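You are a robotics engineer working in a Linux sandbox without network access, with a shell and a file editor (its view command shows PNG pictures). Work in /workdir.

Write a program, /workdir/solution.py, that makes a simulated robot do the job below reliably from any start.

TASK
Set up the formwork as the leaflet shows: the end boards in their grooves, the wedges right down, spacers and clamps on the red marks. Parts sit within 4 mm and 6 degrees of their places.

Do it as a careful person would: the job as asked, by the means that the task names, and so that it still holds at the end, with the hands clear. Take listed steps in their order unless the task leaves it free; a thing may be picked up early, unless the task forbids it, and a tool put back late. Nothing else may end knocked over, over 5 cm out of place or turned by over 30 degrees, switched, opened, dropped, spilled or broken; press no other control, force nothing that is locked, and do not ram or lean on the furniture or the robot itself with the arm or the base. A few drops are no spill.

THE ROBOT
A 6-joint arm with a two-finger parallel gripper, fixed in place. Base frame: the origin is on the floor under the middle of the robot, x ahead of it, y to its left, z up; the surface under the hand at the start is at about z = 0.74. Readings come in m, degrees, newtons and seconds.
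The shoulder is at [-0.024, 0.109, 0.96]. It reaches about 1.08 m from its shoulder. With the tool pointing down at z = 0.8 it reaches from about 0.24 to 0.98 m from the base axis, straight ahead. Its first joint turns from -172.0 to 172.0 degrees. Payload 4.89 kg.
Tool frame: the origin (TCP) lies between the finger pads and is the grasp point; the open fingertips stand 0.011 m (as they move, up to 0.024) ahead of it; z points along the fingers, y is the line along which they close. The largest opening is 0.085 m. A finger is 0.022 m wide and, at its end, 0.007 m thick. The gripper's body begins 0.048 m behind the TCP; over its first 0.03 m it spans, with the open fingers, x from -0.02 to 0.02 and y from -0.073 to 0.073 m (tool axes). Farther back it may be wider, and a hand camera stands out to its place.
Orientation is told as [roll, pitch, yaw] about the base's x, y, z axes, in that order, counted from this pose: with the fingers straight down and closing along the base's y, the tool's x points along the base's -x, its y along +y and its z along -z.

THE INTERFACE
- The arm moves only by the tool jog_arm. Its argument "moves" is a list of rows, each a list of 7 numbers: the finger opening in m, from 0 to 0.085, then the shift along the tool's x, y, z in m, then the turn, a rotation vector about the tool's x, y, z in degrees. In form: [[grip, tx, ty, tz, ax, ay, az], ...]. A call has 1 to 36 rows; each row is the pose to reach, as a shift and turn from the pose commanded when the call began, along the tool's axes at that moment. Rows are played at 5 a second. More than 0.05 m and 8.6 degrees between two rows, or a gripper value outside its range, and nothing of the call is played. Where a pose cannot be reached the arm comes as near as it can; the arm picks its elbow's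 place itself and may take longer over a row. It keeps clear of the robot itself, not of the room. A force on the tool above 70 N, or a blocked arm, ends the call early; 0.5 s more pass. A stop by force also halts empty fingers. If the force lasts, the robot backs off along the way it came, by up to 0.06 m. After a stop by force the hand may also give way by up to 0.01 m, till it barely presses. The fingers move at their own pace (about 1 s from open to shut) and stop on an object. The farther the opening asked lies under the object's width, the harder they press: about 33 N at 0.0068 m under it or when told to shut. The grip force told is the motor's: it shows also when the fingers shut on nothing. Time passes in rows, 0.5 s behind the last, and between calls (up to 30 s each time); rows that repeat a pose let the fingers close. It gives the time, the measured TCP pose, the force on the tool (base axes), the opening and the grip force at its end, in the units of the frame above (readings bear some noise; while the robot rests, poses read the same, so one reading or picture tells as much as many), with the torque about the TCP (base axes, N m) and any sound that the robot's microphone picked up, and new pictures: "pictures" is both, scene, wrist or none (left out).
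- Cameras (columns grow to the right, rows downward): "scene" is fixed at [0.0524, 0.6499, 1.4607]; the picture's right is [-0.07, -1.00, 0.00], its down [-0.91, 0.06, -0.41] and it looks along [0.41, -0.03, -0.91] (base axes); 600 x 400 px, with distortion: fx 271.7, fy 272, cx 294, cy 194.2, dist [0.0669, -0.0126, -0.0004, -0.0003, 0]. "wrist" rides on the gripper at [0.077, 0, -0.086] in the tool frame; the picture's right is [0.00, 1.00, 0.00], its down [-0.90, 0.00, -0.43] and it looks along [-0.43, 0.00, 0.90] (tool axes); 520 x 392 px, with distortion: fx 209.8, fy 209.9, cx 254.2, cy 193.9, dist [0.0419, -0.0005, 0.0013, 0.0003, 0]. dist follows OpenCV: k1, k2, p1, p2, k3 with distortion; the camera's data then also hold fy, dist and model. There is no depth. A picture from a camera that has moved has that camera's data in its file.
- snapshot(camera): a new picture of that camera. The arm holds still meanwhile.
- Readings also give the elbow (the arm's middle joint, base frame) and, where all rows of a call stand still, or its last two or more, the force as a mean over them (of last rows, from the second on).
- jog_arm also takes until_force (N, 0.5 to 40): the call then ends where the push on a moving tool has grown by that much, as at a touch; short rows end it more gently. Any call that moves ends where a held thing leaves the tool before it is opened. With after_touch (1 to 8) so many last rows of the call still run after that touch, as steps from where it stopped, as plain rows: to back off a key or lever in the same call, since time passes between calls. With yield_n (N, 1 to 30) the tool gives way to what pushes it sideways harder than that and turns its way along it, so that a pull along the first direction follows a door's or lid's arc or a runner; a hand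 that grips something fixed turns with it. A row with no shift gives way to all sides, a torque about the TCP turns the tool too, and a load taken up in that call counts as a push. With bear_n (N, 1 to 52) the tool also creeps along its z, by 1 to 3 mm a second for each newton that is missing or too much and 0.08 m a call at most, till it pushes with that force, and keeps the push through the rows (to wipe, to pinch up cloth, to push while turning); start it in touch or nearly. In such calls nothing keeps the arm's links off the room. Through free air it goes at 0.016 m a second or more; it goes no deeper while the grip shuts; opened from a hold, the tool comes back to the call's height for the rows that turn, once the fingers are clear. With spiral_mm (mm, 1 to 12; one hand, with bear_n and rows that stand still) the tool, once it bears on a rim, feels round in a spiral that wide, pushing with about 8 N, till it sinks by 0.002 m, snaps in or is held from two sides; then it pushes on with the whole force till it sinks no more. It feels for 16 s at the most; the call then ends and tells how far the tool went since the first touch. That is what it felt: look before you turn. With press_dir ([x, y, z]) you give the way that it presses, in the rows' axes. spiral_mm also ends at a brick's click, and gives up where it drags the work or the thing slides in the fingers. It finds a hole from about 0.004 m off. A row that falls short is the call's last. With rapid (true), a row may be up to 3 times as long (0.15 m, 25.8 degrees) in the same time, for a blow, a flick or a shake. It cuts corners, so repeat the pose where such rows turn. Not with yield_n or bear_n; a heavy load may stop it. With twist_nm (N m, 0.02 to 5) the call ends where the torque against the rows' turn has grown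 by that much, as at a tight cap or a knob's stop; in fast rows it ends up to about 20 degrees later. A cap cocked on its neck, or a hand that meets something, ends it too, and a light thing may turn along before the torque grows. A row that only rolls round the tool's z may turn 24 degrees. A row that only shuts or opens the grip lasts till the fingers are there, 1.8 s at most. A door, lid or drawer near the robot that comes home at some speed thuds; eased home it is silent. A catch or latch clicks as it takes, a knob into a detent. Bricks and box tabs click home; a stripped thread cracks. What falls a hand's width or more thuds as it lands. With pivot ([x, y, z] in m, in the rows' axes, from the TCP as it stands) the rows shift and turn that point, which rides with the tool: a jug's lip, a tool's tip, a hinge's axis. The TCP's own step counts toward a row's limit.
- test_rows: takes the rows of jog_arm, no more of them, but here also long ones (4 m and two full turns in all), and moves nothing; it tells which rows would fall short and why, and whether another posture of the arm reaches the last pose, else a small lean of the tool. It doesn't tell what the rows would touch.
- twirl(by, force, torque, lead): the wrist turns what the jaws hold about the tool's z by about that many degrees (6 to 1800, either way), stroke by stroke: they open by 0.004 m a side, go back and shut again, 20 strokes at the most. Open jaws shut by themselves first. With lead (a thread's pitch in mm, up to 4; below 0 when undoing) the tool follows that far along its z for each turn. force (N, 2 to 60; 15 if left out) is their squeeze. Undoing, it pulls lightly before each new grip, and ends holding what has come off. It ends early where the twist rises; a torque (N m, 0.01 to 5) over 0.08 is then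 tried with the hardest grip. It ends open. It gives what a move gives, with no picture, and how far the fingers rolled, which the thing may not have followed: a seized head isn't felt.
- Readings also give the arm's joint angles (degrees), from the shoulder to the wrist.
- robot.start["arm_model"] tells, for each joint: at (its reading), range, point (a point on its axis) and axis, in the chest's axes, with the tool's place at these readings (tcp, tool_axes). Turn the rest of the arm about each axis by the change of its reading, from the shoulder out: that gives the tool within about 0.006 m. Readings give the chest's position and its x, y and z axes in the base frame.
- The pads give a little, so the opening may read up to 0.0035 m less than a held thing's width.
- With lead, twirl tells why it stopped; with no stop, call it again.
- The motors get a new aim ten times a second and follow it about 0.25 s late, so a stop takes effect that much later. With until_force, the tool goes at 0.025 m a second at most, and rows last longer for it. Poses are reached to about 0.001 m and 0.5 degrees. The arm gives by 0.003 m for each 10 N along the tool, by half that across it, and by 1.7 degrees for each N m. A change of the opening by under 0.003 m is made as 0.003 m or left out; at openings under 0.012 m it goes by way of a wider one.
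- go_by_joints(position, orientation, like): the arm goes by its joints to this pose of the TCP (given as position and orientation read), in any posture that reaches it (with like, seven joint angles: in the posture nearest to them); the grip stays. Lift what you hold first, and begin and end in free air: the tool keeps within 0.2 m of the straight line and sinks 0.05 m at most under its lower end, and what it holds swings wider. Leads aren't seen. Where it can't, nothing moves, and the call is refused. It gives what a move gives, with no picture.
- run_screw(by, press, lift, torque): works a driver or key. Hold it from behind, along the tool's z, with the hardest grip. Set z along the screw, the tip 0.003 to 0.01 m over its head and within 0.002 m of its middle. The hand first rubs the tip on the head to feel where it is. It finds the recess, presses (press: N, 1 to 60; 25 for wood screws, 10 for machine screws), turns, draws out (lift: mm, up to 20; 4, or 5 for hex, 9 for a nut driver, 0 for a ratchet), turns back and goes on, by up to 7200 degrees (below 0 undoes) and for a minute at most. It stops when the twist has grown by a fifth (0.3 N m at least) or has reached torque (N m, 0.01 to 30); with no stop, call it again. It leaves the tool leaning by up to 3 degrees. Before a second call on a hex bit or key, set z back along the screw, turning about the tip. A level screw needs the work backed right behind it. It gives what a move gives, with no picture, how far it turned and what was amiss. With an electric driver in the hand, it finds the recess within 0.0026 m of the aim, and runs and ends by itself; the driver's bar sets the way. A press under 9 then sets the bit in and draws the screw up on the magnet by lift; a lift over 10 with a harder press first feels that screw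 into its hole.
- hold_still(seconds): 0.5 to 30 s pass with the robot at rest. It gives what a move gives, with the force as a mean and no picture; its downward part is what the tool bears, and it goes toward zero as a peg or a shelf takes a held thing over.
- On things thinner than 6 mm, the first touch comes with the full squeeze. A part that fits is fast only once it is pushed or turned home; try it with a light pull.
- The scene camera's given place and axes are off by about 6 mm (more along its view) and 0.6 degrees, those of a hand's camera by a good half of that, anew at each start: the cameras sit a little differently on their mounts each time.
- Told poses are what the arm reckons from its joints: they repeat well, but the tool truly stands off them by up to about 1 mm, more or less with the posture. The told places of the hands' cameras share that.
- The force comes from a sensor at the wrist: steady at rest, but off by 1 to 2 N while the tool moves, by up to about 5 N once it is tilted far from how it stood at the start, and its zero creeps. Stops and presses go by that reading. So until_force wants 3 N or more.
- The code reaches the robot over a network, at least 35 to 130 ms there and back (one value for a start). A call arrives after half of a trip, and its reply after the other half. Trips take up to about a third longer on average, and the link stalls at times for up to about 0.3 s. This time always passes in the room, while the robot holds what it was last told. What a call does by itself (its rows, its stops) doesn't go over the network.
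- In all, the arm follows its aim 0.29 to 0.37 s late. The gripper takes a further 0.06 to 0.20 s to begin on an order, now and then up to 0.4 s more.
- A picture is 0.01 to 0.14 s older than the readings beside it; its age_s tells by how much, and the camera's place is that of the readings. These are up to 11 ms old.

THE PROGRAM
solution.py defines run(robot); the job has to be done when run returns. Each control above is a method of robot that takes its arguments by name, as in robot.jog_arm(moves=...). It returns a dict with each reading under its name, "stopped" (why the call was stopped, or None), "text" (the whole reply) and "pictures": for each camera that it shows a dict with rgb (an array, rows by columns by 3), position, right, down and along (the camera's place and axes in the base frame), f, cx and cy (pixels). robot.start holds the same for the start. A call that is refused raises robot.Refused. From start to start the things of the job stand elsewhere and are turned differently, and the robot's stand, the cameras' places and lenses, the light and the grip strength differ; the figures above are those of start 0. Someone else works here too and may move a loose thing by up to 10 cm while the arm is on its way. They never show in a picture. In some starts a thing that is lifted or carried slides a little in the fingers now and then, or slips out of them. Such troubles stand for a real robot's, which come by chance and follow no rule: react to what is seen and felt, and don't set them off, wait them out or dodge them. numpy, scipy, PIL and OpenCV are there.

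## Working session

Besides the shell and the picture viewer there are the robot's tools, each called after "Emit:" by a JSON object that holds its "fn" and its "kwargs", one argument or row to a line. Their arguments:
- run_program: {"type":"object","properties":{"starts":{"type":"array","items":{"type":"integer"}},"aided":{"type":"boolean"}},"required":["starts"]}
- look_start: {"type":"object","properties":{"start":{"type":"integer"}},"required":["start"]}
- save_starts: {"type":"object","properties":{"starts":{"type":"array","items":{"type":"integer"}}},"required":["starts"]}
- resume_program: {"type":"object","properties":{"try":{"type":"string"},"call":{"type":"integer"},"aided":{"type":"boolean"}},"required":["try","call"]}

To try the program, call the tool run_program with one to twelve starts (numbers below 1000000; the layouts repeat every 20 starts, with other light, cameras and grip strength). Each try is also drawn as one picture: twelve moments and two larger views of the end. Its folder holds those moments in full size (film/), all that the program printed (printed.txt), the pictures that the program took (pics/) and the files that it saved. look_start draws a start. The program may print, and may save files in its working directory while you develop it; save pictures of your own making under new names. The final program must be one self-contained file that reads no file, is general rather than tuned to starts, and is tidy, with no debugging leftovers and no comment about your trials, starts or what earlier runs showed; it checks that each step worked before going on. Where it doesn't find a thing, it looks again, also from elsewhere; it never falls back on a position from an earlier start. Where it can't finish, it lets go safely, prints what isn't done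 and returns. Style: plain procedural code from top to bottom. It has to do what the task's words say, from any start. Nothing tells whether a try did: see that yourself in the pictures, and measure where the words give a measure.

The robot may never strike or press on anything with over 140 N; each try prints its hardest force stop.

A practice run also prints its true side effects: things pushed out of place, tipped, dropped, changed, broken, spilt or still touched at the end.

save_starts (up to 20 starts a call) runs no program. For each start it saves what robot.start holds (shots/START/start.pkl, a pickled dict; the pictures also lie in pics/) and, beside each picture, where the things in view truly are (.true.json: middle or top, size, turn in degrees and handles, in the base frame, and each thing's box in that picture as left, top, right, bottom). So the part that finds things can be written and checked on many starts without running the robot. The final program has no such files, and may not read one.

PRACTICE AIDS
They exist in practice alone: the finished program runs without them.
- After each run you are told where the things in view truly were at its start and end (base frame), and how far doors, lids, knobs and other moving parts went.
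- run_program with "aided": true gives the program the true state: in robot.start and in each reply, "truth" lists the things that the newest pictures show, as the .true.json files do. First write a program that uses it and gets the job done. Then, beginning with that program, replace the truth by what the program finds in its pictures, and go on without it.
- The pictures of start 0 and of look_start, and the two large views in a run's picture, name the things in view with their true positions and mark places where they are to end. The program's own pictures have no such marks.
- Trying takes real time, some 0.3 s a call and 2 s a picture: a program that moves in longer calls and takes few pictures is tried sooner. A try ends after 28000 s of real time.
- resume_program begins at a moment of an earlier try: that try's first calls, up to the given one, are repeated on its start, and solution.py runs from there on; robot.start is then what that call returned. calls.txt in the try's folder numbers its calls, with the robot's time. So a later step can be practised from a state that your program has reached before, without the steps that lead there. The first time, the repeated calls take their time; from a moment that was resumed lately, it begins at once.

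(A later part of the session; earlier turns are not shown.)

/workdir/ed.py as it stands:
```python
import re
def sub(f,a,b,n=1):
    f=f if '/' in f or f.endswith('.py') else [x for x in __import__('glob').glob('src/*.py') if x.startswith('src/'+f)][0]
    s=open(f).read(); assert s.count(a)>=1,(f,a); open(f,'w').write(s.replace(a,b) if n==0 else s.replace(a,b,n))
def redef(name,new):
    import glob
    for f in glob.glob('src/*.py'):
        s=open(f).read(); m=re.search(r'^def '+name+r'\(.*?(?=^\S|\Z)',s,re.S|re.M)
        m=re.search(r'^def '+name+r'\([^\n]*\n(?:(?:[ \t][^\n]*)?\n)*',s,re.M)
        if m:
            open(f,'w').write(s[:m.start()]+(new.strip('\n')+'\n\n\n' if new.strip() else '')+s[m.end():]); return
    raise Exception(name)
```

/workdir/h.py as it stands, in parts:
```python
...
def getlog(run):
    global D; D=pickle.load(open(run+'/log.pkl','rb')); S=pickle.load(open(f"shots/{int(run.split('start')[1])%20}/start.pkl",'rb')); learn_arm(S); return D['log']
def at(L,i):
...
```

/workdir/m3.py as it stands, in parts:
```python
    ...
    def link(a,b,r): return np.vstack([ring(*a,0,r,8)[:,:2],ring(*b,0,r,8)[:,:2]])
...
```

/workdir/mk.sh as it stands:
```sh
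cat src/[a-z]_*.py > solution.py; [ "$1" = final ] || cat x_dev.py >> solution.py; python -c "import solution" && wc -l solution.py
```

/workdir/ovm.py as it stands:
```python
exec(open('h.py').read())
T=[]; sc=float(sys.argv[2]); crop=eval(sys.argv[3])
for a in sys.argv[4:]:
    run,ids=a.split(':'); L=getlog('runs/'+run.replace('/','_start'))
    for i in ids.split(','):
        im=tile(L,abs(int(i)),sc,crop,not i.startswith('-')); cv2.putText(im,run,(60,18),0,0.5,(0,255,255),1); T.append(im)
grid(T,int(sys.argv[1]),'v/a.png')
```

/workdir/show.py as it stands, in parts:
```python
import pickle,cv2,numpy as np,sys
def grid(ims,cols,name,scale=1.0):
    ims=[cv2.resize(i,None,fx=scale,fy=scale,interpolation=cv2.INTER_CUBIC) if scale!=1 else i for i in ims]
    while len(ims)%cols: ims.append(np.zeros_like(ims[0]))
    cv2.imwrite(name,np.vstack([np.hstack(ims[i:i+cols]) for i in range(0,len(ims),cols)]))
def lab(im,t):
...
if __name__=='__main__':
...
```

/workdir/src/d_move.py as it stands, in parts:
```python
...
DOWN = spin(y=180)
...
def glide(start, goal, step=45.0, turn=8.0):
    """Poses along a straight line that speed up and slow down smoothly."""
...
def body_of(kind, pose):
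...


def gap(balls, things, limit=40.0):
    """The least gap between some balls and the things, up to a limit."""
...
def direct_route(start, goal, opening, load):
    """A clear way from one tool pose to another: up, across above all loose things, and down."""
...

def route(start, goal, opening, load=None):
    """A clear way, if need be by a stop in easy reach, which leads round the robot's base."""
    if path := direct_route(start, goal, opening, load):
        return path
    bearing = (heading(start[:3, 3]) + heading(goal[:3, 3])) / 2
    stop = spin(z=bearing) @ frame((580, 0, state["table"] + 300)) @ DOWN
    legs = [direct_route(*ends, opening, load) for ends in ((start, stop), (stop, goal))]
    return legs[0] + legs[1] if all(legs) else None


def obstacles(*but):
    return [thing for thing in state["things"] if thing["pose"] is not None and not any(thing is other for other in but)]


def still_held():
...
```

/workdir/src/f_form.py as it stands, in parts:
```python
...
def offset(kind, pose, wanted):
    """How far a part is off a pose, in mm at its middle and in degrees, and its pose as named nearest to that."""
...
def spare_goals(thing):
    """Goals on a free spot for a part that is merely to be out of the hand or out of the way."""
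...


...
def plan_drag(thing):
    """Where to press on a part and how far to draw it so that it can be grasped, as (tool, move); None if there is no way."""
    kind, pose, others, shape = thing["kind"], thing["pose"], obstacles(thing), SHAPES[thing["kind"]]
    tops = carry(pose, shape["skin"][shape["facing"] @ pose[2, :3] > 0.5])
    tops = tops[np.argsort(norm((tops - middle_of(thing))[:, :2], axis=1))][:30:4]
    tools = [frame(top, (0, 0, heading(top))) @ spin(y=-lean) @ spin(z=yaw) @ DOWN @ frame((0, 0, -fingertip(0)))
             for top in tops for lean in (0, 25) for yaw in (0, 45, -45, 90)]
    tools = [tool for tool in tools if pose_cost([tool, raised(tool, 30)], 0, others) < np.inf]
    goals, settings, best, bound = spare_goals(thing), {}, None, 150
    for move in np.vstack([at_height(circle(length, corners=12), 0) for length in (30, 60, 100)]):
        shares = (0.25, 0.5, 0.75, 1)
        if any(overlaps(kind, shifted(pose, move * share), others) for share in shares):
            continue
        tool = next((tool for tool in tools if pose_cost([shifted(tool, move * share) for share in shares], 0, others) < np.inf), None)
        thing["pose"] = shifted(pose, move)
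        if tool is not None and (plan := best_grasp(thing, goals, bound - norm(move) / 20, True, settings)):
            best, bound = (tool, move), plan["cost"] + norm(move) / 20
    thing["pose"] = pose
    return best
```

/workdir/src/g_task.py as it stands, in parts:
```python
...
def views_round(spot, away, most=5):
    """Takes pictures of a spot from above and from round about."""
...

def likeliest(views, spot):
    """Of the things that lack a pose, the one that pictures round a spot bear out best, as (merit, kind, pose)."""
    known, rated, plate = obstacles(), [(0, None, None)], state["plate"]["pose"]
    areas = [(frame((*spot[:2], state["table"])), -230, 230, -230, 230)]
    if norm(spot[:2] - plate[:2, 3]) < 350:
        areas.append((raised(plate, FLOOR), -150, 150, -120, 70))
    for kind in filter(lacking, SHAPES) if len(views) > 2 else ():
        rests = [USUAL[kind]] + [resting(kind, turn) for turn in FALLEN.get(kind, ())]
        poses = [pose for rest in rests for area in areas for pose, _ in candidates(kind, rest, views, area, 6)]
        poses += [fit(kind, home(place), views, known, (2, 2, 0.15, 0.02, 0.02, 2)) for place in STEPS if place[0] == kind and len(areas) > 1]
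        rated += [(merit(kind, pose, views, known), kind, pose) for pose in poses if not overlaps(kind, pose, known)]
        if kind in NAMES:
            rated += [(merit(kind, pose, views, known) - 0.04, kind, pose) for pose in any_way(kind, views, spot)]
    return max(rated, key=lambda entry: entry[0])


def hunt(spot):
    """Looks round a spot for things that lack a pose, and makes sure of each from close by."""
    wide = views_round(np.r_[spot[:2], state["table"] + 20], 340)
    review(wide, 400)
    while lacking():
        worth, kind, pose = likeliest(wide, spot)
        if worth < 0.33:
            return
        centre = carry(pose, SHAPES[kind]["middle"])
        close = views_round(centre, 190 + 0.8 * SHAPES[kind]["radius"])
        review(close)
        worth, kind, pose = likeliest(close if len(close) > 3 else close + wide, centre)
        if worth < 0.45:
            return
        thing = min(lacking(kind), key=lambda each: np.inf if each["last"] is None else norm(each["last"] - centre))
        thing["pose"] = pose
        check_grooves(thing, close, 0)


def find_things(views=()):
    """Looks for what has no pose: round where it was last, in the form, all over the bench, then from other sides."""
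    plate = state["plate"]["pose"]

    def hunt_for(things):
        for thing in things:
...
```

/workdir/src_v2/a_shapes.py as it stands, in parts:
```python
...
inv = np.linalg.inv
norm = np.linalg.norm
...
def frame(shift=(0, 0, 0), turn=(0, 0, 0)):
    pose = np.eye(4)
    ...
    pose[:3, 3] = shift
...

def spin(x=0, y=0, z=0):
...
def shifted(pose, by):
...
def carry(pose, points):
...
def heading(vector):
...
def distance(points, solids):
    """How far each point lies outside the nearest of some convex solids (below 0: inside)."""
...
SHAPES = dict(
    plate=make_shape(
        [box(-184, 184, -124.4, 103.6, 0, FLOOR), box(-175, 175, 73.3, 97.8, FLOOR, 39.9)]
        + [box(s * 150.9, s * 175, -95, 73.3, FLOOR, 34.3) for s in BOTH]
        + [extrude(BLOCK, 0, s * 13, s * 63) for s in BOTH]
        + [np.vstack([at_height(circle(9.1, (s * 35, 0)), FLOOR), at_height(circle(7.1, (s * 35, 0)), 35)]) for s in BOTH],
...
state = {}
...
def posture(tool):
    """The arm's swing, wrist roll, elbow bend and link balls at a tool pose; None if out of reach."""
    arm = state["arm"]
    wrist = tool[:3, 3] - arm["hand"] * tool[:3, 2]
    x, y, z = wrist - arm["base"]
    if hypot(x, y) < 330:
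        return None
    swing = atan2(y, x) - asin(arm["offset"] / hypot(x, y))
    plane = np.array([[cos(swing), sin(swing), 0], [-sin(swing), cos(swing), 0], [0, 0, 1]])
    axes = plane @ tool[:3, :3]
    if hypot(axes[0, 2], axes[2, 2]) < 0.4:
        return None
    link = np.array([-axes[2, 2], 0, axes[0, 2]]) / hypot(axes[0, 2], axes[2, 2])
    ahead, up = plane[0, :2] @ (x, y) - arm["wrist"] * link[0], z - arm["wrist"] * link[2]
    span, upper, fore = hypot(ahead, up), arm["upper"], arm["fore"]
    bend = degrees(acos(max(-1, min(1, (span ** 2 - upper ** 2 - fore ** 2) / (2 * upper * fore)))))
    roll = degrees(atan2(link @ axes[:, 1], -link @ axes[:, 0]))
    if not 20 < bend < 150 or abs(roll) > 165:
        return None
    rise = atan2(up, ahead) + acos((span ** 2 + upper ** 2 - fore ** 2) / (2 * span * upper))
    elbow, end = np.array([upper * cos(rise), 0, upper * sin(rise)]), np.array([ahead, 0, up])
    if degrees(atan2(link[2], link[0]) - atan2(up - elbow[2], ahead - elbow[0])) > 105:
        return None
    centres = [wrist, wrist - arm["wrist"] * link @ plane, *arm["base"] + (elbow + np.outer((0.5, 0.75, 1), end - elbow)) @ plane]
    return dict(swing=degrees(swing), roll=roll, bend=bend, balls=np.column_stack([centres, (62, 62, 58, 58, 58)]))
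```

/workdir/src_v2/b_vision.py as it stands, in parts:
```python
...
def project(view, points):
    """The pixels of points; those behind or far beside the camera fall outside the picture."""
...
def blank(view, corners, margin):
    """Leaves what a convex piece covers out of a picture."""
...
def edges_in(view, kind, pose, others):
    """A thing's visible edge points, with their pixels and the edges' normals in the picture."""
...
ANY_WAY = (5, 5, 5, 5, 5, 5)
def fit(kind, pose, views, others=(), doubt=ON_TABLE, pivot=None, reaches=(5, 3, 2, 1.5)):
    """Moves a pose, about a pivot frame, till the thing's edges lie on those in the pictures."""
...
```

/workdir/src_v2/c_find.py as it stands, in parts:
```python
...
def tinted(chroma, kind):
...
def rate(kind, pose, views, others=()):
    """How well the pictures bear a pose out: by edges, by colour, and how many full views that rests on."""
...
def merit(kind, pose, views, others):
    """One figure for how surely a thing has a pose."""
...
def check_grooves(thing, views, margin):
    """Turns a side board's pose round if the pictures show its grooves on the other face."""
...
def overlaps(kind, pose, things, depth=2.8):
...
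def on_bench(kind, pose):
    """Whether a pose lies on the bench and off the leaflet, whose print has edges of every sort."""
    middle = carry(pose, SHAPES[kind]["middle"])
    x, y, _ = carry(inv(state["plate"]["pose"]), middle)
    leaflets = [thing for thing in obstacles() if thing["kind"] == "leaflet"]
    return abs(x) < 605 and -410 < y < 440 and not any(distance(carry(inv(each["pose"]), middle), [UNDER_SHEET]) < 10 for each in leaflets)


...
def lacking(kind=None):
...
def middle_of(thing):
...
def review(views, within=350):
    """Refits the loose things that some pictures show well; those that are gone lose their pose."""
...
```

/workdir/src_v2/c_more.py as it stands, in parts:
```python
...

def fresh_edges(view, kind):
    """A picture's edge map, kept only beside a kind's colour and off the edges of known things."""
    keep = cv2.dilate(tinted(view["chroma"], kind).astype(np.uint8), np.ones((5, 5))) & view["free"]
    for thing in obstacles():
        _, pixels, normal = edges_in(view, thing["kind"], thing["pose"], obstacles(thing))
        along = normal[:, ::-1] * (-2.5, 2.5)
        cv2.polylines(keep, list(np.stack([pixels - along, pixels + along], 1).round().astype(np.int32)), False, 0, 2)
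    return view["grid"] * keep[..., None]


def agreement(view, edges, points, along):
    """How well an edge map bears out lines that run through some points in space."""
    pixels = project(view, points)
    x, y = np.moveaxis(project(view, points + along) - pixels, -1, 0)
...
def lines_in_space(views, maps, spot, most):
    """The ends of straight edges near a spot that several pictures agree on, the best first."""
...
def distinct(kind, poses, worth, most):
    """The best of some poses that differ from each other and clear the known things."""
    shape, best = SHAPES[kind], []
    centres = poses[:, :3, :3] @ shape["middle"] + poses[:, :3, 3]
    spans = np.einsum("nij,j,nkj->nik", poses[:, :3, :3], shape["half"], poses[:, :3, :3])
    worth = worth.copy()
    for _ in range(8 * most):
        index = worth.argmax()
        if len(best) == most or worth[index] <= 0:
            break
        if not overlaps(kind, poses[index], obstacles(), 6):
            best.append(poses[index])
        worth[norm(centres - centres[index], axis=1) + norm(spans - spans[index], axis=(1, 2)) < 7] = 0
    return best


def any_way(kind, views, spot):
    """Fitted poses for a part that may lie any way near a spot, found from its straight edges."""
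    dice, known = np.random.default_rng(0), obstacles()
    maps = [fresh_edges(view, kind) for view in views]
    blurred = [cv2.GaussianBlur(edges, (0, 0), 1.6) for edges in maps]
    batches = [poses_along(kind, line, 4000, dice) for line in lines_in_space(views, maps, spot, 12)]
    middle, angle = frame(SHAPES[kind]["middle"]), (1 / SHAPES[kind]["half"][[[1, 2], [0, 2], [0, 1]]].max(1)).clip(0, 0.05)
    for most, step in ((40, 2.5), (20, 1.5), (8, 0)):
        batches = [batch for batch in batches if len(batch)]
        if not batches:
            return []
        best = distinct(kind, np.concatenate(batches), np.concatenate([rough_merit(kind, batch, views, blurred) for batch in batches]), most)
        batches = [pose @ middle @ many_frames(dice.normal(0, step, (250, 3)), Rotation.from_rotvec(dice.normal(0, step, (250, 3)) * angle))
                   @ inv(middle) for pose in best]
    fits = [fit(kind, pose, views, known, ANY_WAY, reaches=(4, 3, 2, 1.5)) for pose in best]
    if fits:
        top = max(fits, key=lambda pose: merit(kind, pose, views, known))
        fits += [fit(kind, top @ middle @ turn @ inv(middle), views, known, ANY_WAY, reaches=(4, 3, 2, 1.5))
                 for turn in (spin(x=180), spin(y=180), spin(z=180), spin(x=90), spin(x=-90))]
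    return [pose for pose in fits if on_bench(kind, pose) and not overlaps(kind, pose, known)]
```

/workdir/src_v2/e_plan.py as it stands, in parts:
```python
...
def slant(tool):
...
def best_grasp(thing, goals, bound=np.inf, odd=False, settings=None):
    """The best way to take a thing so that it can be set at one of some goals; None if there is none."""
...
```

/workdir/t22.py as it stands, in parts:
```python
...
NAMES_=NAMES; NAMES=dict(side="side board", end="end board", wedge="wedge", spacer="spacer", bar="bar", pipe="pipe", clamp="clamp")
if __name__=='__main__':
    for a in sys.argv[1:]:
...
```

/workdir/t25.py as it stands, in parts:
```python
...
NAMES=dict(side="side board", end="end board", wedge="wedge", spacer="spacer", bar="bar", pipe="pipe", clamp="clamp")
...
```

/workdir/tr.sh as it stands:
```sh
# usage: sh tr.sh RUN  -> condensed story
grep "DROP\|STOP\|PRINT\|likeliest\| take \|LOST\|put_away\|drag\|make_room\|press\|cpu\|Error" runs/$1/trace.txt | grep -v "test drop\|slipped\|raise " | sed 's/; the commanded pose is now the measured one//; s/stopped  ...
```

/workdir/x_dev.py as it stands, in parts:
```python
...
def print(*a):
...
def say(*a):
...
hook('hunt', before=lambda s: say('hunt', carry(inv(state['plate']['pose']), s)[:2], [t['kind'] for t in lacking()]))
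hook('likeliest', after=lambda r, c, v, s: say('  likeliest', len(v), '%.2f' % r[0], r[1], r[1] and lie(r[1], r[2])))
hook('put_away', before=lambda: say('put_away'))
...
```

```bash
cd /workdir && python ovm.py 4 1 "(60,460,40,392)" 015/43:-339,-340,-341,-342 015/49:64,65,66,67; grep "p339\]\|p344\]" runs/015_start43/trace.txt | cut -c1-150
```

```text
[2344 c770 p339]   likeliest 5 0.56 spacer [102.7 -19.2  69.8] up[0.8, 0.0, 0.6]
[2385 c780 p344]   likeliest 5 0.62 spacer [403.1 -43.    5.8] up[-0.08, 0.8, -0.6]
[2385 c780 p344] === fill ('spacer', 1)
[2385 c780 p344] take spacer [247.2 -42.8  13.4] up[0.0, -0.0, 1.0] cost 4.9 grasp [-0.   0.  36.3] slant 0 22 38
```

View /workdir/v/a.png

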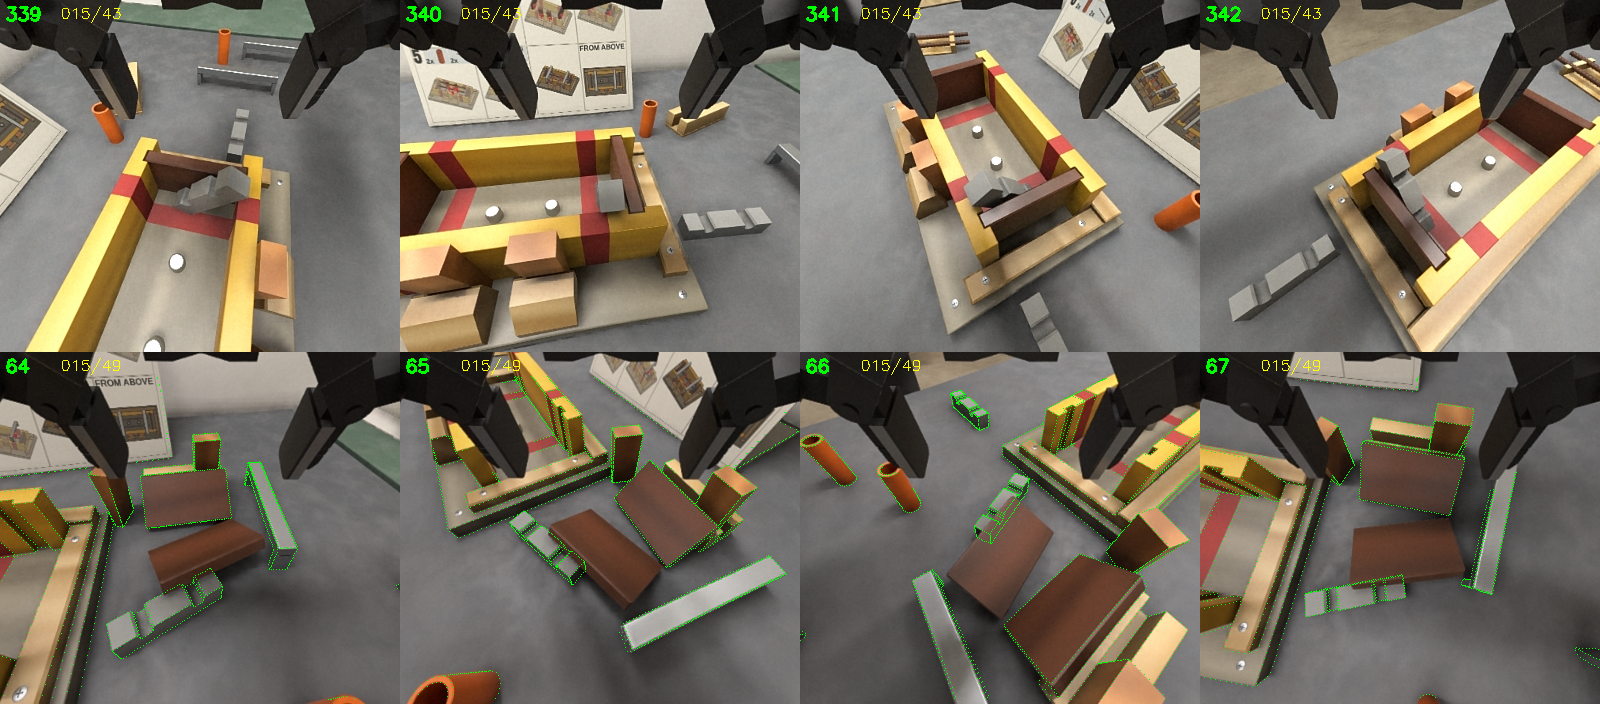

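```bash
cd /workdir && python - <<'E'
from ed import *
sub('a','''    if degrees(atan2(link[2], link[0]) - atan2(up - elbow[2], ahead - elbow[0])) > 105:
        return None''','''    meets_body = elbow[0] * sin(swing) < -75
    if meets_body or degrees(atan2(link[2], link[0]) - atan2(up - elbow[2], ahead - elbow[0])) > 105:
        return None''')
redef('route','''
def route(start, goal, opening, load=None):
    """A clear way, if need be by a stop in easy reach, which leads round the robot's base or out of an awkward posture."""
    if path := direct_route(start, goal, opening, load):
        return path
    bearing = (heading(start[:3, 3]) + heading(goal[:3, 3])) / 2
    stop = spin(z=bearing) @ frame((580, 0, state["table"] + 300)) @ DOWN
    way_out = list(takewhile(lambda pose: posture(pose) is None, [start] + glide(start, stop, 20, 4)))
    if way_out:
        way_out = glide(start, stop, 20, 4)[:len(way_out) + 1]
    legs = [direct_route(*ends, opening, load) for ends in (([start] + way_out)[-1], stop), (stop, goal))]
    return way_out + legs[0] + legs[1] if all(legs) else None
''')
redef('route','''
def route(start, goal, opening, load=None):
    """A clear way, if need be by a stop in easy reach, which leads round the robot's base or out of an awkward posture."""
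    if path := direct_route(start, goal, opening, load):
        return path
    bearing = (heading(start[:3, 3]) + heading(goal[:3, 3])) / 2
    stop = spin(z=bearing) @ frame((580, 0, state["table"] + 300)) @ DOWN
    way_out = [start]
    for pose in glide(start, stop, 20, 4):
        if posture(way_out[-1]) is None:
            way_out.append(pose)
    legs = [direct_route(way_out[-1], stop, opening, load), direct_route(stop, goal, opening, load)]
    return way_out + legs[0] + legs[1] if all(legs) else None
''')
sub('c_find','''    return abs(x) < 605 and -410 < y < 440 and not any(''','''    if carry(pose, SHAPES[kind]["corners"])[:, 2].min() < state["table"] - 4:
        return False
    return abs(x) < 605 and -410 < y < 440 and not any(''')
sub('f','''    goals, settings, best, bound = spare_goals(thing), {}, None, 150''','''    goals, settings, best, bound = spare_goals(thing), {}, None, np.inf''')
sub('f','''        thing["pose"] = shifted(pose, move)
        if tool is not None and (plan := best_grasp(thing, goals, bound - norm(move) / 20, True, settings)):
            best, bound = (tool, move), plan["cost"] + norm(move) / 20
''','''        if tool is None:
            continue
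        thing["pose"] = shifted(pose, move)
        plan = best_grasp(thing, goals, min(bound, 150), True, settings)
        cramped = 200 - gap(body_of(kind, thing["pose"]), others) + abs(norm(middle_of(thing)[:2]) - 580) / 4
        cost = (plan["cost"] if plan else cramped) + norm(move) / 20
        if cost < bound:
            best, bound = (tool, move), cost
''')
sub('f','''so that it can be grasped, as (tool, move); None if there is no way."""''','''so that it can be grasped, or else has more room, as (tool, move)."""''')
sub('g','''def likeliest(views, spot):''','''def likeliest(views, spot, hint=(None, None)):''')
sub('g','''        rated += [(merit(kind, pose, views, known), kind, pose) for pose in poses if not overlaps(kind, pose, known)]
        if kind in NAMES:
            rated += [(merit(kind, pose, views, known) - 0.04, kind, pose) for pose in any_way(kind, views, spot)]''',
'''        rated += [(merit(kind, pose, views, known), kind, pose) for pose in poses if not overlaps(kind, pose, known)]
        if kind in NAMES:
            poses = any_way(kind, views, spot, [hint[1]] * (hint[0] == kind))
            rated += [(merit(kind, pose, views, known) - 0.04, kind, pose) for pose in poses]''')
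redef('hunt','''
def hunt(spot):
    """Looks round a spot for things that lack a pose, and makes sure of each from close by."""
    wide = views_round(np.r_[spot[:2], state["table"] + 20], 340)
    review(wide, 400)
    while lacking():
        worth, kind, pose = likeliest(wide, spot)
        for _ in range(3):
            if worth < 0.3:
                return
            centre = carry(pose, SHAPES[kind]["middle"])
            close = views_round(centre, 190 + 0.8 * SHAPES[kind]["radius"])
            review(close)
            worth, kind, pose = likeliest(close if len(close) > 3 else close + wide, centre, (kind, pose))
            if kind is None or norm(carry(pose, SHAPES[kind]["middle"]) - centre) < 110:
                break
        else:
            return
        if worth < 0.45:
            return
        thing = min(lacking(kind), key=lambda each: np.inf if each["last"] is None else norm(each["last"] - centre))
        thing["pose"] = pose
        check_grooves(thing, close, 0)
''')
sub('c_more','''def any_way(kind, views, spot):
    """Fitted poses for a part that may lie any way near a spot, found from its straight edges."""
    dice, known = np.random.default_rng(0), obstacles()
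''','''def rough_poses(kind, views, spot):
    """Rough poses for a part that may lie any way near a spot, found from its straight edges."""
    dice = np.random.default_rng(0)
''')
sub('c_more','''    fits = [fit(kind, pose, views, known, ANY_WAY, reaches=(4, 3, 2, 1.5)) for pose in best]
''','''    return best


def any_way(kind, views, spot, hints):
    """Fitted poses for a part that may lie any way near a spot."""
    known, middle = obstacles(), frame(SHAPES[kind]["middle"])
    fits = [fit(kind, pose, views, known, ANY_WAY, reaches=(4, 3, 2, 1.5)) for pose in hints + rough_poses(kind, views, spot)]
''')
sub('x_dev.py',"lambda r, c, v, s: say('  likeliest'","lambda r, c, v, s, *a: say('  likeliest'")
E
python t25.py 015_start49; cat > t26.py <<'E'
src=open('t22.py').read(); exec(src[:src.index("if __name__")])
L=getlog('runs/015_start43'); V=[at(L,i) for i in range(123,128)]; w,k,p=likeliest(V,carry(state['plate']['pose'],(0,0,0))); print(w); P=p
for e in (101,133,202,344):
    V=[at(L,i) for i in range(e-5,e)]; c=carry(P,SHAPES[k]['middle']); known=obstacles()
    q=fit(k,P,V,known,ANY_WAY,reaches=(4,3,2,1.5))
    print(e,rate(k,q,V,known),overlaps(k,q,known),gap(np.insert(carry(q,np.vstack([SHAPES[k]['probes'],SHAPES[k]['core']])),3,0,1),known))
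    maps=[fresh_edges(v,k) for v in V]; ln=lines_in_space(V,maps,c,30)
    print('  lines on part',[int(abs(distance(carry(inv(q),l),SHAPES[k]['solids'])).max()<4) for l in ln])
    print('  rough',[round(offset(k,r,q)[0]) for r in rough_poses(k,V,c)])
E
python t26.py
```

```text
015_start49 end [288.5  107.23  28.19] False False
   drag [-51.96 -30.     0.  ] 0.0
True 4s
   dragplan [-51.96 -30.     0.  ] 2s
0.5688720542180057
101 (np.float64(0.6158590557586091), np.float64(0.7964601769911505), np.float64(4.215116279069767)) False -0.510409976134671
  lines on part [0, 0, 0, 0, 0, 0, 0, 0, 0, 0, 0, 0, 0, 0, 0, 0, 0, 0, 0, 0, 0, 0, 0, 0, 0, 0, 0, 0, 0, 0]
  rough [320, 276, 323, 316, 272, 317, 275, 276]
133 (np.float64(0.6030501792546347), np.float64(0.8509719222462203), np.float64(3.9389534883720927)) False -0.1112408005004184
  lines on part [0, 0, 0, 1, 0, 0, 0, 0, 0, 0, 0, 0, 0, 1, 0, 0, 0, 0, 0, 0, 0, 0, 0, 0, 0, 0, 0, 0, 0, 0]
  rough [290, 296, 293, 290, 289, 296, 296, 291]
202 (np.float64(0.5978037176701996), np.float64(0.8459869848156182), np.float64(3.9050387596899223)) False 0.038619610453903164
  lines on part [0, 0, 0, 1, 0, 0, 0, 0, 0, 0, 0, 0, 0, 0, 1, 0, 0, 0, 0, 1, 0, 1, 0, 0, 1, 0, 0, 0, 0, 0]
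  rough [292, 293, 297, 290, 290, 290, 286, 298]
344 (np.float64(0.604797633521319), np.float64(0.8469827586206896), np.float64(3.9001937984496124)) False -0.14371929289877272
  lines on part [0, 0, 0, 0, 0, 0, 0, 0, 0, 1, 0, 1, 1, 0, 0, 0, 0, 0, 0, 0, 0, 1, 0, 0, 0, 0, 0, 0, 1, 0]
  rough [286, 284, 175, 280, 288, 282, 284, 286]
```

```bash
cd /workdir && cat > t27.py <<'E'
src=open('t22.py').read(); exec(src[:src.index("if __name__")])
L=getlog('runs/015_start43'); T=[]
for e in (101,133):
    V=[at(L,i) for i in range(e-5,e)]; c=carry(state['plate']['pose'],(102,-19,69)); k='spacer'
    maps=[fresh_edges(v,k) for v in V]; ln=lines_in_space(V,maps,c,12)
    print([carry(inv(state['plate']['pose']),l.mean(0)).round().tolist() for l in ln])
    for v,m in list(zip(V,maps))[:3]:
        im=v['image'].astype(np.uint8)[...,::-1].copy(); s=norm(m,axis=2)>0.4; im[s]=(255,0,0)
        for l in ln: a,b=project(v,l).round().astype(int); cv2.line(im,tuple(a),tuple(b),(0,255,0),1)
        T.append(im)
grid(T,3,'v/a.png')
E
python t27.py
```

```text
[[39.0, 267.0, 51.0], [42.0, 261.0, 56.0], [95.0, 278.0, 71.0], [378.0, -19.0, 16.0], [47.0, 214.0, 105.0], [44.0, 185.0, 167.0], [-60.0, 234.0, 29.0], [40.0, 177.0, 174.0], [117.0, 273.0, 73.0], [192.0, 29.0, 16.0], [380.0, -76.0, 9.0], [-104.0, 203.0, 86.0]]
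[[142.0, 264.0, 40.0], [127.0, 155.0, 96.0], [128.0, 155.0, 96.0], [102.0, -61.0, 101.0], [383.0, -33.0, 8.0], [91.0, 276.0, 65.0], [55.0, 248.0, 17.0], [96.0, 240.0, 7.0], [142.0, 160.0, 92.0], [98.0, 234.0, 14.0], [40.0, 244.0, 20.0], [41.0, -128.0, 17.0]]
```

View /workdir/v/a.png

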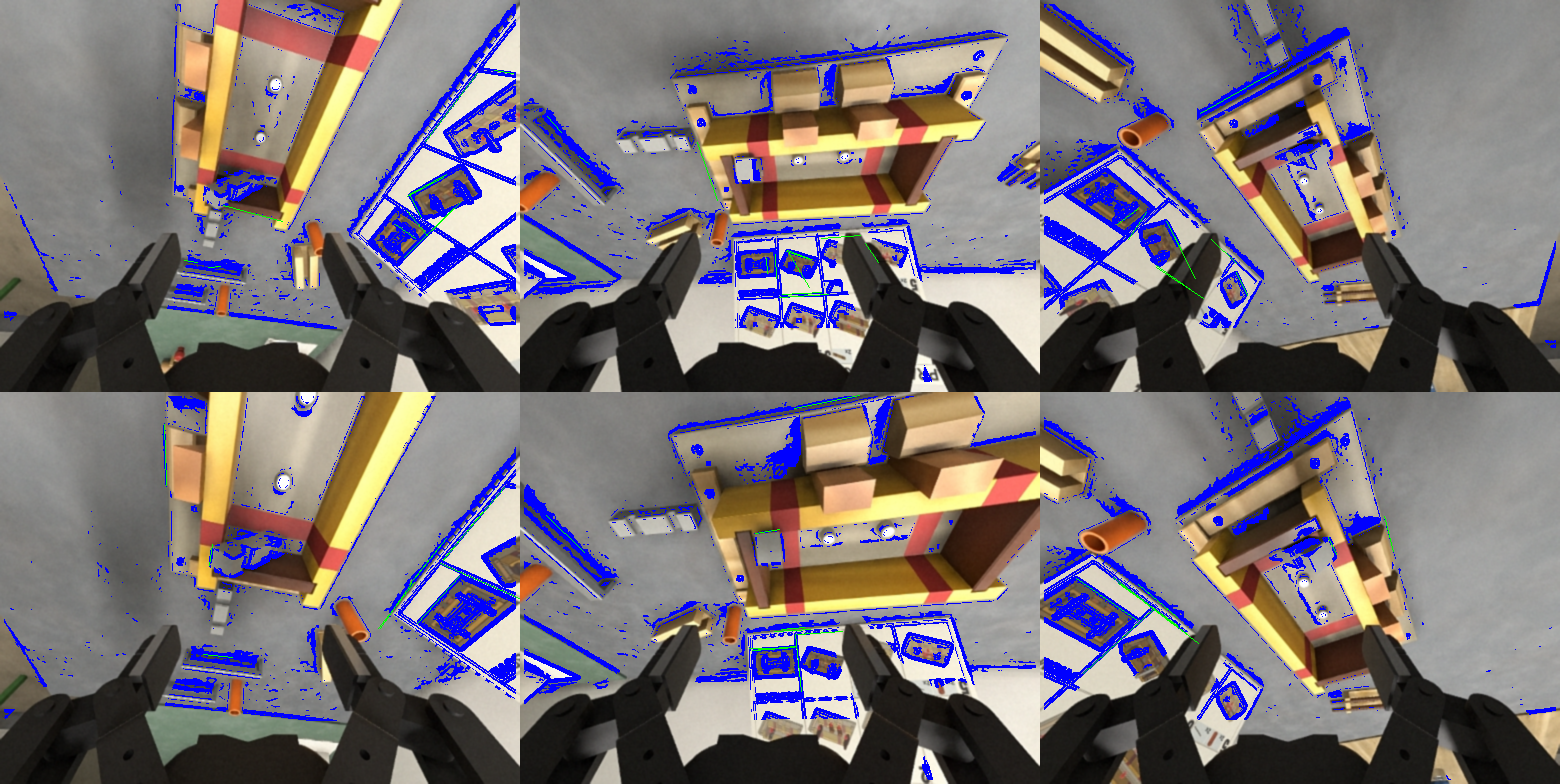

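```bash
cd /workdir && export OMP_NUM_THREADS=1 OPENBLAS_NUM_THREADS=1 && python - <<'E'
from ed import *
redef('fresh_edges','''
def fresh_edges(view, kind):
    """A picture's edge map, kept only beside a kind's colour, off the edges of known things and off all print and gloss."""
    keep = cv2.dilate(tinted(view["chroma"], kind).astype(np.uint8), np.ones((5, 5))) & view["free"]
    for thing in obstacles():
        _, pixels, normal = edges_in(view, thing["kind"], thing["pose"], obstacles(thing))
        along = normal[:, ::-1] * (-2.5, 2.5)
        cv2.polylines(keep, list(np.stack([pixels - along, pixels + along], 1).round().astype(np.int32)), False, 0, 2)
        if thing["kind"] in ("leaflet", "clamp"):
            for piece in SHAPES[thing["kind"]]["pieces"]:
                blank(dict(view, free=keep), carry(thing["pose"], piece), 4)
    return view["grid"] * keep[..., None]
''')
E
grep -h "likeliest" runs/015_start{46,48,51,54,59}/trace.txt | awk '$6<0.55' | cut -c1-110; for s in 46 48 51 54 59; do echo == $s; sh tr.sh 015_start$s | grep -v "likeliest\|moved\|LOST\|not where"; done
(python t22.py 015/43:101,133,202,344 011/15:128 & python t22.py 015/49:58,63,68 015/57:75,107,112,117; wait)
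```

```text
== 46
[120 p17] DROP side 0.0
[273 p34] take side [-267 9 10] up[0.0, 1.0, 0] cost 36 slant 30 69 85
[330 p40] take side [-379 -239 149] up[-1.0, 0.0, -0] cost 10 slant 38 20 36.8
[445 p52] DROP end 0.0
[792 p90] DROP bar 0.0
[886 p102] take bar [-218 0 26. ] up[-0.21, -0.97, 0.08] cost 8 slant 12 10 26.4
[1095 p127] PRINT The formwork is set up.
[1095 p127] cpu 213 wall jog/snap [1222. 167.]
== 48
[282 p37] DROP side 0.0
[452 p55] DROP end 0.0
[548 p67] take end [-341 21 7] up[0.0, 1.0, -0] cost 40 slant 30 69 85
[598 p73] take end [-411 -209 57] up[1.0, -0.0, -0] cost 14 slant 45 14 30.8
[680 p83] press wedge
[800 p99] DROP wedge 0.0
[895 p111] make_room wedge [84 2 28] up[-0.0, 1.0, 0.06]
[895 p111] take wedge [39 -81 63] up[-0.0, 0.06, 1] cost 1 slant 3 35 51
[944 p117] make_room wedge [85 2 28] up[-0.0, 1.0, 0.06]
[995 p123] make_room wedge [85 3 28] up[-0.0, 1.0, 0.06]
[1050 p129] take wedge [84 2 28] up[-0.0, 1.0, 0.06] cost 3 slant 11 35 51
[1247 p152] take wedge [-348 -330 7] up[-0.0, -1.0, 0.06] cost 13 slant 57 35 51
[1639 p197] PRINT The formwork is set up.
[1639 p197] cpu 283 wall jog/snap [1750. 256.]
== 51
[374 p48] STOP row 6: the held thing left the tool [] 0 [0.3, 0.0, 0]
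[677 p81] DROP wedge 0.0
[768 p93] take wedge [216 69 7] up[-0.0, 1.0, 0.06] cost 19 slant 42 35 42
[1009 p119] DROP pipe 0.0
[1098 p131] take pipe [48 13 58] up[0.38, 0.36, -0.85] cost 3 slant 20 25 41
[1241 p147] DROP clamp 0.0
[1347 p159] PRINT The formwork is set up.
[1347 p159] cpu 319 wall jog/snap [1380. 217.]
== 54
[207 p28] PRINT side board: the part does not go in
[209 p28] put_away
[454 p59] DROP end 0.0
[824 p107] DROP spacer 0.0
[1000 p124] make_room spacer [64 -0 31] up[0.0, 1.0, -0]
[1000 p124] take wedge [-38 -81 63] up[-0.0, 0.06, 1] cost 1 slant 3 35 51
[1050 p130] make_room spacer [64 0 31] up[0.0, 1.0, -0]
[1050 p130] take wedge [37 -80 63] up[0.0, 0.06, 1] cost 2 slant 3 35 51
[1103 p136] make_room spacer [64 -0 31] up[0.0, 1.0, -0]
[1155 p142] make_room spacer [64 0 31] up[0.0, 1.0, -0]
[1210 p148] make_room spacer [64 -1 31] up[0.0, 1.0, -0]
[1270 p154] take spacer [64 -0 31] up[0.0, 1.0, -0] cost 20 slant 0 27 43
[1469 p177] STOP row 10: the held thing left the tool ['heard: thud'] 0 [-0.7, -0.7, 0]
[1593 p194] take wedge [-69 -172 19. ] up[0.84, -0.54, 0.03] cost 27 slant 38 19 26.5
[1689 p204] take spacer [-79 -240 10] up[0.0, 1.0, -0] cost 51 slant 30 27 43
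[1708 p205] DROP spacer 0.0
[2087 p252] PRINT The formwork is set up.
[2087 p252] cpu 389 wall jog/snap [2111. 309.]
== 59
[257 p34] take side [-269. -21 34] up[0.0, -0.01, -1] cost 0 slant 0 20 36.8
[359 p47] take side [-283 -45 34] up[0.0, -0.01, -1] cost 0 slant 0 20 36.8
[672 p83] DROP bar 0.0
[879 p108] DROP pipe 0.0
[883 p108] STOP row 4: the held thing left the tool [] 0 [-0.3, -0.7, 1]
[990 p121] DROP pipe 0.0
[1193 p148] PRINT The formwork is set up.
[1193 p148] cpu 258 wall jog/snap [1160. 198.]
015_start49 58 0.66 end (array([299.6,  22. ,  21.3]), array([0.  , 0.89, 0.45])) 12s truth [(array([300.,  25.,  23.]), 63), (array([289., 108.,  29.]), 49)]
015_start43 101 0.18 spacer (array([-11.2,  31.8,  32. ]), array([-0.,  1.,  0.])) 15s truth [(array([103., -19.,  70.]), 53)]
015_start49 63 0.68 end (array([298.9,  22.6,  22.2]), array([-0.  ,  0.89,  0.45])) 14s truth [(array([300.,  25.,  23.]), 63), (array([289., 108.,  29.]), 49)]
015_start43 133 0.18 spacer (array([22.2, 31.4, 32. ]), array([-0.,  1.,  0.])) 17s truth [(array([103., -19.,  70.]), 53)]
015_start49 68 0.69 end (array([299.2,  22.6,  21.8]), array([-0.  , -0.9 , -0.45])) 13s truth [(array([300.,  25.,  23.]), 63), (array([289., 108.,  29.]), 49)]
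015_start43 202 0.54 spacer (array([102.6, -19.4,  70. ]), array([-0.8, -0. ,  0.6])) 16s truth [(array([103., -19.,  70.]), 53)]
015_start57 75 0.65 wedge (array([ 21. , -12.2,  36.1]), array([-0.54,  0.84,  0.06])) 13s truth [(array([ 22., -13.,  37.]), 87)]
015_start43 344 0.55 spacer (array([102.5, -19.3,  69.8]), array([0.8, 0. , 0.6])) 16s truth [(array([103., -19.,  70.]), 53)]
015_start57 107 0.81 side (array([ 123.8, -193.2,   27.5]), array([ 0.1 , -0.99, -0.07])) 27s truth [(array([ 123., -193.,   28.]), 86)]
011_start15 128 0.58 spacer (array([64. , -0.3, 32. ]), array([-0.,  1.,  0.])) 17s truth [(array([63., -0., 32.]), 90)]
015_start57 112 0.81 side (array([ 123.5, -192.7,   27.4]), array([-0.1 , -0.99,  0.06])) 43s truth [(array([ 123., -193.,   28.]), 86)]
015_start57 117 0.58 spacer (array([ 217.6, -194.4,   13.4]), array([ 0., -0.,  1.])) 15s truth [(array([ 217., -195.,   13.]), 0)]
```

```bash
cd /workdir && grep -m1 -B32 -A22 "does not go in" runs/015_start54/trace.txt | cut -c1-130 | grep -v "^ "; cat >> t26.py <<'E'
E
python t26.py | head -7
```

```text
[43 c13 p6] search 2s 
[75 c33 p16] search 43s lacking []
[75 c33 p16] === fill ('side', 1)
[75 c33 p16] take side [-231.8  -13.3   35.1] up[0.0, -0.0, 1.0] cost 0.5 grasp [ 0.  -0.  72.3] slant 0 20.8 36.8
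[122 c40 p17]   taken 20.8 43.0 [-0.1 -0.1 -2.6]
[130 c44 p19]   lined [-0.2  0.2  0.1] goal ('side', 1) slant 0
[132 c45 p19]   steer 1 [ 0.3 -0.1  0.3][-0.2 -0.1 -0. ]
[135 c46 p19]   lower 0.3 [-0.2  0.   0.3][-0.2  0.1 -0. ] [ 0.3 -0.1 -1.5]
[146 c52 p21]   inspect side ('side', 1) [-0.1 -0.   0. ][-0. -0.  0.]
[146 c52 p21] === fill ('side', -1)
[146 c52 p21] take side [-311.9  -30.5   34.8] up[0.0, -0.0, 1.0] cost 0.6 grasp [ 0.  -0.  72.3] slant 0 20.8 36.8
[161 c59 p22]   taken 20.8 42.3 [ 0.   0.1 -2.9]
[166 c61 p23]   inhand [-1.3 -0.  -0.3][0.1 1.2 0.1]
[168 c63 p24]   lined [-0.5  0.1 -0.1] goal ('side', -1) slant 1
[171 c64 p24]   steer 1 [ 0.5 -0.1  0.6][ 0.3  0.1 -0.2]
[173 c65 p24]   lower 15.6 [ 0.4 -0.3 15.6][ 0.2  0.2 -0.2] [ 0.2 -0.3 -1.9]
[175 c68 p25]   lined [-0.6 -0.  -0. ] goal ('side', -1) slant 2
[181 c71 p25]   steer 3 [-0.6  0.5  0.3][ 0.3 -0.3 -0.2]
[182 c72 p25]   lower 14.1 [-0.8  0.7 14.1][-0.   0.1 -0.2] [-0.4 -0.1 -1.8]
[185 c75 p26]   lined [-0.6  0.   0. ] goal ('side', -1) slant 2
[190 c78 p26]   steer 3 [-0.2 -0.5 -0.1][-0.   0.2 -0.2]
[192 c79 p26]   lower 13.3 [-0.2  0.1 13.3][-0.   0.2 -0.2] [ 0.1 -0.6 -2.2]
[194 c82 p27]   lined [-0.4  0.  -0. ] goal ('side', -1) slant 2
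[197 c83 p27]   steer 1 [-0.2  0.   0.1][ 0.2 -0.1 -0.1]
[199 c84 p27]   lower 11.4 [-0.2  0.2 11.4][ 0.2 -0.3 -0.1] [-0.1 -0.2 -1.9]
[202 c87 p28]   lined [-0.4 -0.2 -0. ] goal ('side', -1) slant 2
[204 c88 p28]   steer 1 [ 0.1 -0.5  0.2][-0.1  0.2  0.3]
[206 c89 p28]   lower 12.1 [ 0.8  0.  12.1][-0.1 -0.4  0.2] [-0.2 -0.4 -1.9]
[207 c90 p28] PRINT side board: the part does not go in
[209 c91 p28] put_away
[226 c96 p28] hunt [-440.8 -238.9] ['side']
[252 c106 p33]   likeliest 5 0.73 side [-440.6 -238.9   35. ] up[0.0, -0.0, -1.0]
[290 c116 p38]   likeliest 5 0.74 side [-440.6 -239.    35.2] up[0.0, -0.0, 1.0]
[309 c120 p40] DROP (moved) side [-440.6 -239.    35.2] up[0.0, -0.0, 1.0] -> [-464.1 -183.5   35.1] up[0.0, -0.0, 1.0]
[309 c120 p40] === fill ('side', -1)
[309 c120 p40] take side [-464.1 -183.5   35.1] up[0.0, -0.0, 1.0] cost 0.5 grasp [ 0.  -0.  72.3] slant 0 20.8 36.8
[314 c122 p41]   review side LOST [-464.2 -183.6    0.2] [ -0.1  -0.  -49.5]
[314 c122 p41] PRINT side board: things are not where they were
[314 c122 p41] hunt [-464.6 -184.9] ['side']
[340 c132 p46]   likeliest 5 0.75 side [-440.3 -238.9   35.1] up[-0.0, -0.0, -1.0]
[380 c142 p51]   likeliest 5 0.74 side [-440.7 -239.    35. ] up[-0.0, -0.0, -1.0]
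[399 c146 p53] === fill ('side', -1)
[399 c146 p53] take side [-440.7 -239.    35. ] up[-0.0, -0.0, -1.0] cost 0.5 grasp [ 0.  -0.  72.3] slant 0 20.8 36.8
[415 c153 p54]   taken 20.8 43.1 [ 0.  -0.1 -2.7]
[422 c157 p56]   lined [-0.2 -0.1  0. ] goal ('side', -1) slant 0
[426 c159 p56]   steer 2 [-0.2  0.4  0.1][-0.1 -0.1  0.1]
[429 c160 p56]   lower 0.7 [ 0.3 -0.2  0.7][-0.1  0.   0.1] [ 0.2 -0.2 -1.2]
[440 c166 p58]   inspect side ('side', -1) [ 0.3 -2.   0. ][-0.   0.   0.1]
[440 c166 p58] === fill ('end', 1)
[440 c166 p58] take end [259.4  32.2  34.6] up[0.0, -0.0, 1.0] cost 0.4 grasp [-0.   0.  72.5] slant 0 14.8 30.8
[454 c174 p59] DROP end 0.0
0.5687800153249094
101 (np.float64(0.6159906187811912), np.float64(0.7964601769911505), np.float64(4.215116279069767)) False -0.5081893610489985
  lines on part [0, 1, 1, 0, 0, 0, 1, 0, 0, 0, 0, 0, 0, 0, 1, 0, 0, 1, 0, 0, 0, 0, 0, 1, 0, 0, 1, 0, 0, 0]
  rough [275, 269, 276, 274, 269, 265, 273, 121]
133 (np.float64(0.6031691511341528), np.float64(0.8503253796095445), np.float64(3.9389534883720927)) False -0.11052696490181546
  lines on part [1, 0, 0, 1, 0, 0, 1, 1, 1, 0, 0, 0, 1, 0, 0, 0, 0, 0, 0, 1, 0, 0, 0, 0, 0, 0, 1, 0, 0, 0]
  rough [284, 284, 289, 288, 287, 286, 289, 283]
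```

```bash
cd /workdir && cat > t28.py <<'E'
exec(open('h.py').read())
L=getlog('runs/'+sys.argv[1])
for i in map(int,sys.argv[2:]):
    v=at(L,i); pl=inv(state['plate']['pose']); h=state['held']
    if h: B=[(h['thing']['kind'],v['tool']@(L[i+1]['held'] or h)['pose'])]
    else: B=[(t['kind'],t['pose']) for t in L[i+1]['things'] if t['pose'] is not None and t['kind']=='side']+[(t['kind'],t['pose']) for t in obstacles() if t['kind']=='side']
    for k,p in B:
        m=carry(p,SHAPES[k]['middle']); T=min([t for t in L[i]['truth'] if NAMES.get(t['name'],[0])[0]==k],key=lambda t:norm(np.array(t['centre'])*1000-m))
        print(i,k,'belief',carry(pl,m),'tilt %.1f'%slant(p@DOWN),'truth-belief (own axes)',(np.array(T['centre'])*1000-m)@p[:3,:3],T['tilt'],T['foot_top_z'])
E
python t28.py 015_start54 17 18 21 22 23 24 25 26 27 54 55;  python ovm.py 3 1 "(0,520,0,392)" 015/54:21,23,24
```

```text
17 side belief [ -0.67  60.07 118.19] tilt 0.1 truth-belief (own axes) [-1.16 -0.08  0.28] 0 [0.822, 0.894]
18 side belief [ 0.26 60.56 88.09] tilt 0.1 truth-belief (own axes) [-0.23  0.41  0.38] 0 [0.792, 0.864]
21 side belief [ 0.07 62.61 55.9 ] tilt 0.0 truth-belief (own axes) [-1.16  0.35  0.57] 0 [0.761, 0.831]
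21 side belief [ 0.07 62.61 55.9 ] tilt 0.0 truth-belief (own axes) [-1.16  0.35  0.57] 0 [0.761, 0.831]
21 side belief [-311.94  -30.53   34.78] tilt 0.0 truth-belief (own axes) [-0.2   0.9   0.67] 0 [0.74, 0.81]
22 side belief [ -0.7  -64.53 117.97] tilt 1.1 truth-belief (own axes) [ 2.1   0.23 -4.42] 0 [0.818, 0.888]
23 side belief [ -0.25 -64.03  87.68] tilt 0.6 truth-belief (own axes) [ 1.61 -0.27 -4.16] 1 [0.785, 0.861]
24 side belief [ -0.16 -64.82  87.45] tilt 0.1 truth-belief (own axes) [ 2.19 -0.21 -3.93] 2 [0.783, 0.863]
25 side belief [ -0.56 -64.86  87.55] tilt 0.2 truth-belief (own axes) [ 2.6  -0.17 -4.03] 2 [0.783, 0.863]
26 side belief [  0.16 -64.3   87.65] tilt 0.2 truth-belief (own axes) [ 2.56 -0.03 -4.15] 2 [0.782, 0.865]
27 side belief [ -0.12 -65.42  88.05] tilt 0.2 truth-belief (own axes) [ 2.85 -0.32 -3.54] 2 [0.784, 0.864]
54 side belief [ -0.59 -63.24 117.43] tilt 0.4 truth-belief (own axes) [ 1.2  -0.34  0.09] 0 [0.822, 0.892]
55 side belief [ -0.17 -63.47  88.03] tilt 0.4 truth-belief (own axes) [ 0.78 -0.12  0.48] 0 [0.792, 0.863]
```

View /workdir/v/a.png

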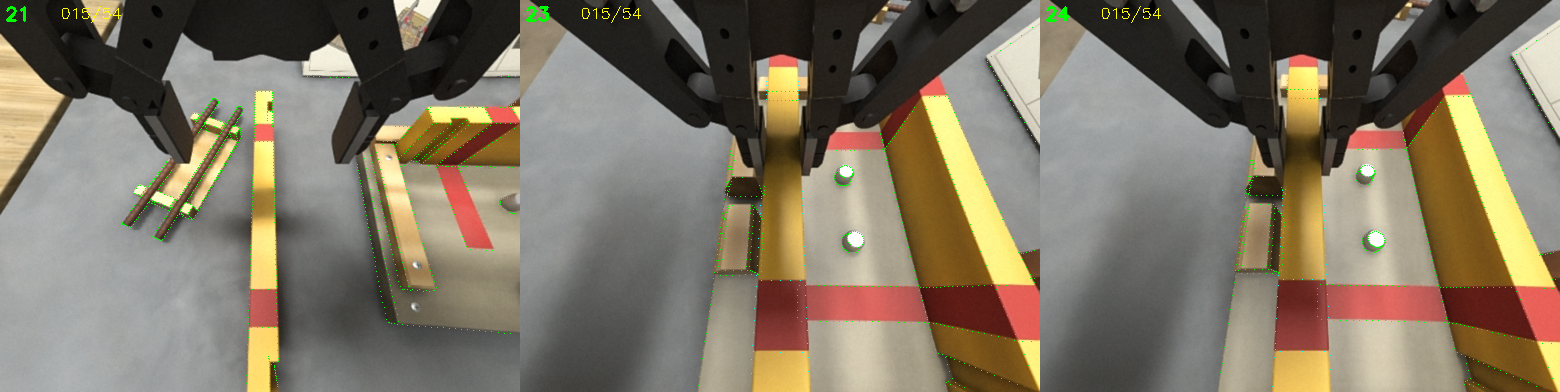

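```bash
cd /workdir && export OMP_NUM_THREADS=1 OPENBLAS_NUM_THREADS=1 && python - <<'E'
from ed import *
sub('c_more','''        worth[norm(centres - centres[index], axis=1) + norm(spans - spans[index], axis=(1, 2)) < 7] = 0
''','''        apart = norm(centres - centres[index], axis=1)
        worth[apart < shape["radius"]] *= 0.9
        worth[apart + norm(spans - spans[index], axis=(1, 2)) < 7] = 0
''')
E
python t26.py | grep rough;  (python t22.py 015/43:101,133,165,197,202,344 011/15:128 & python t22.py 015/49:58,63,68 015/57:75,80,107; wait) | cut -c1-100
```

```text
  rough [273, 120, 271, 118, 2, 276, 121, 3]
  rough [282, 284, 2, 289, 3, 287, 287, 7]
  rough [1, 288, 284, 2, 285, 3, 289, 292]
  rough [286, 2, 289, 2, 285, 281, 2, 284]
015_start49 58 0.66 end (array([299.6,  22. ,  21.3]), array([0.  , 0.89, 0.45])) 14s truth [(array(
015_start43 101 0.56 spacer (array([102.8, -19.3,  69.6]), array([0.8 , 0.01, 0.6 ])) 19s truth [(ar
015_start49 63 0.73 end (array([288.7, 106.7,  28. ]), array([-0.01, -0.73,  0.68])) 14s truth [(arr
015_start43 133 0.55 spacer (array([102.6, -19.2,  69.8]), array([0.8, 0. , 0.6])) 18s truth [(array
015_start49 68 0.69 end (array([299.2,  22.6,  22.1]), array([-0.  , -0.89, -0.45])) 14s truth [(arr
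015_start43 165 0.26 spacer (array([  14.7, -382.6,   97.9]), array([ 0.98,  0.19, -0.04])) 16s trut
015_start57 75 0.65 wedge (array([ 21. , -12.2,  36.1]), array([-0.54,  0.84,  0.05])) 13s truth [(a
015_start57 80 0.72 wedge (array([ 21.5, -12. ,  36.8]), array([ 0.53, -0.84,  0.05])) 13s truth [(a
015_start43 197 0.57 spacer (array([102.7, -19.1,  69.8]), array([-0.8, -0. ,  0.6])) 17s truth [(ar
015_start43 202 0.55 spacer (array([102.7, -19.1,  70.3]), array([-0.8 , -0.  ,  0.61])) 16s truth [
015_start57 107 0.81 side (array([ 123.8, -193.2,   27.5]), array([ 0.1 , -0.99, -0.07])) 27s truth 
015_start43 344 0.55 spacer (array([102.5, -19.3,  69.8]), array([0.8, 0. , 0.6])) 16s truth [(array
011_start15 128 0.58 spacer (array([64. , -0.3, 32. ]), array([-0.,  1.,  0.])) 16s truth [(array([6
```

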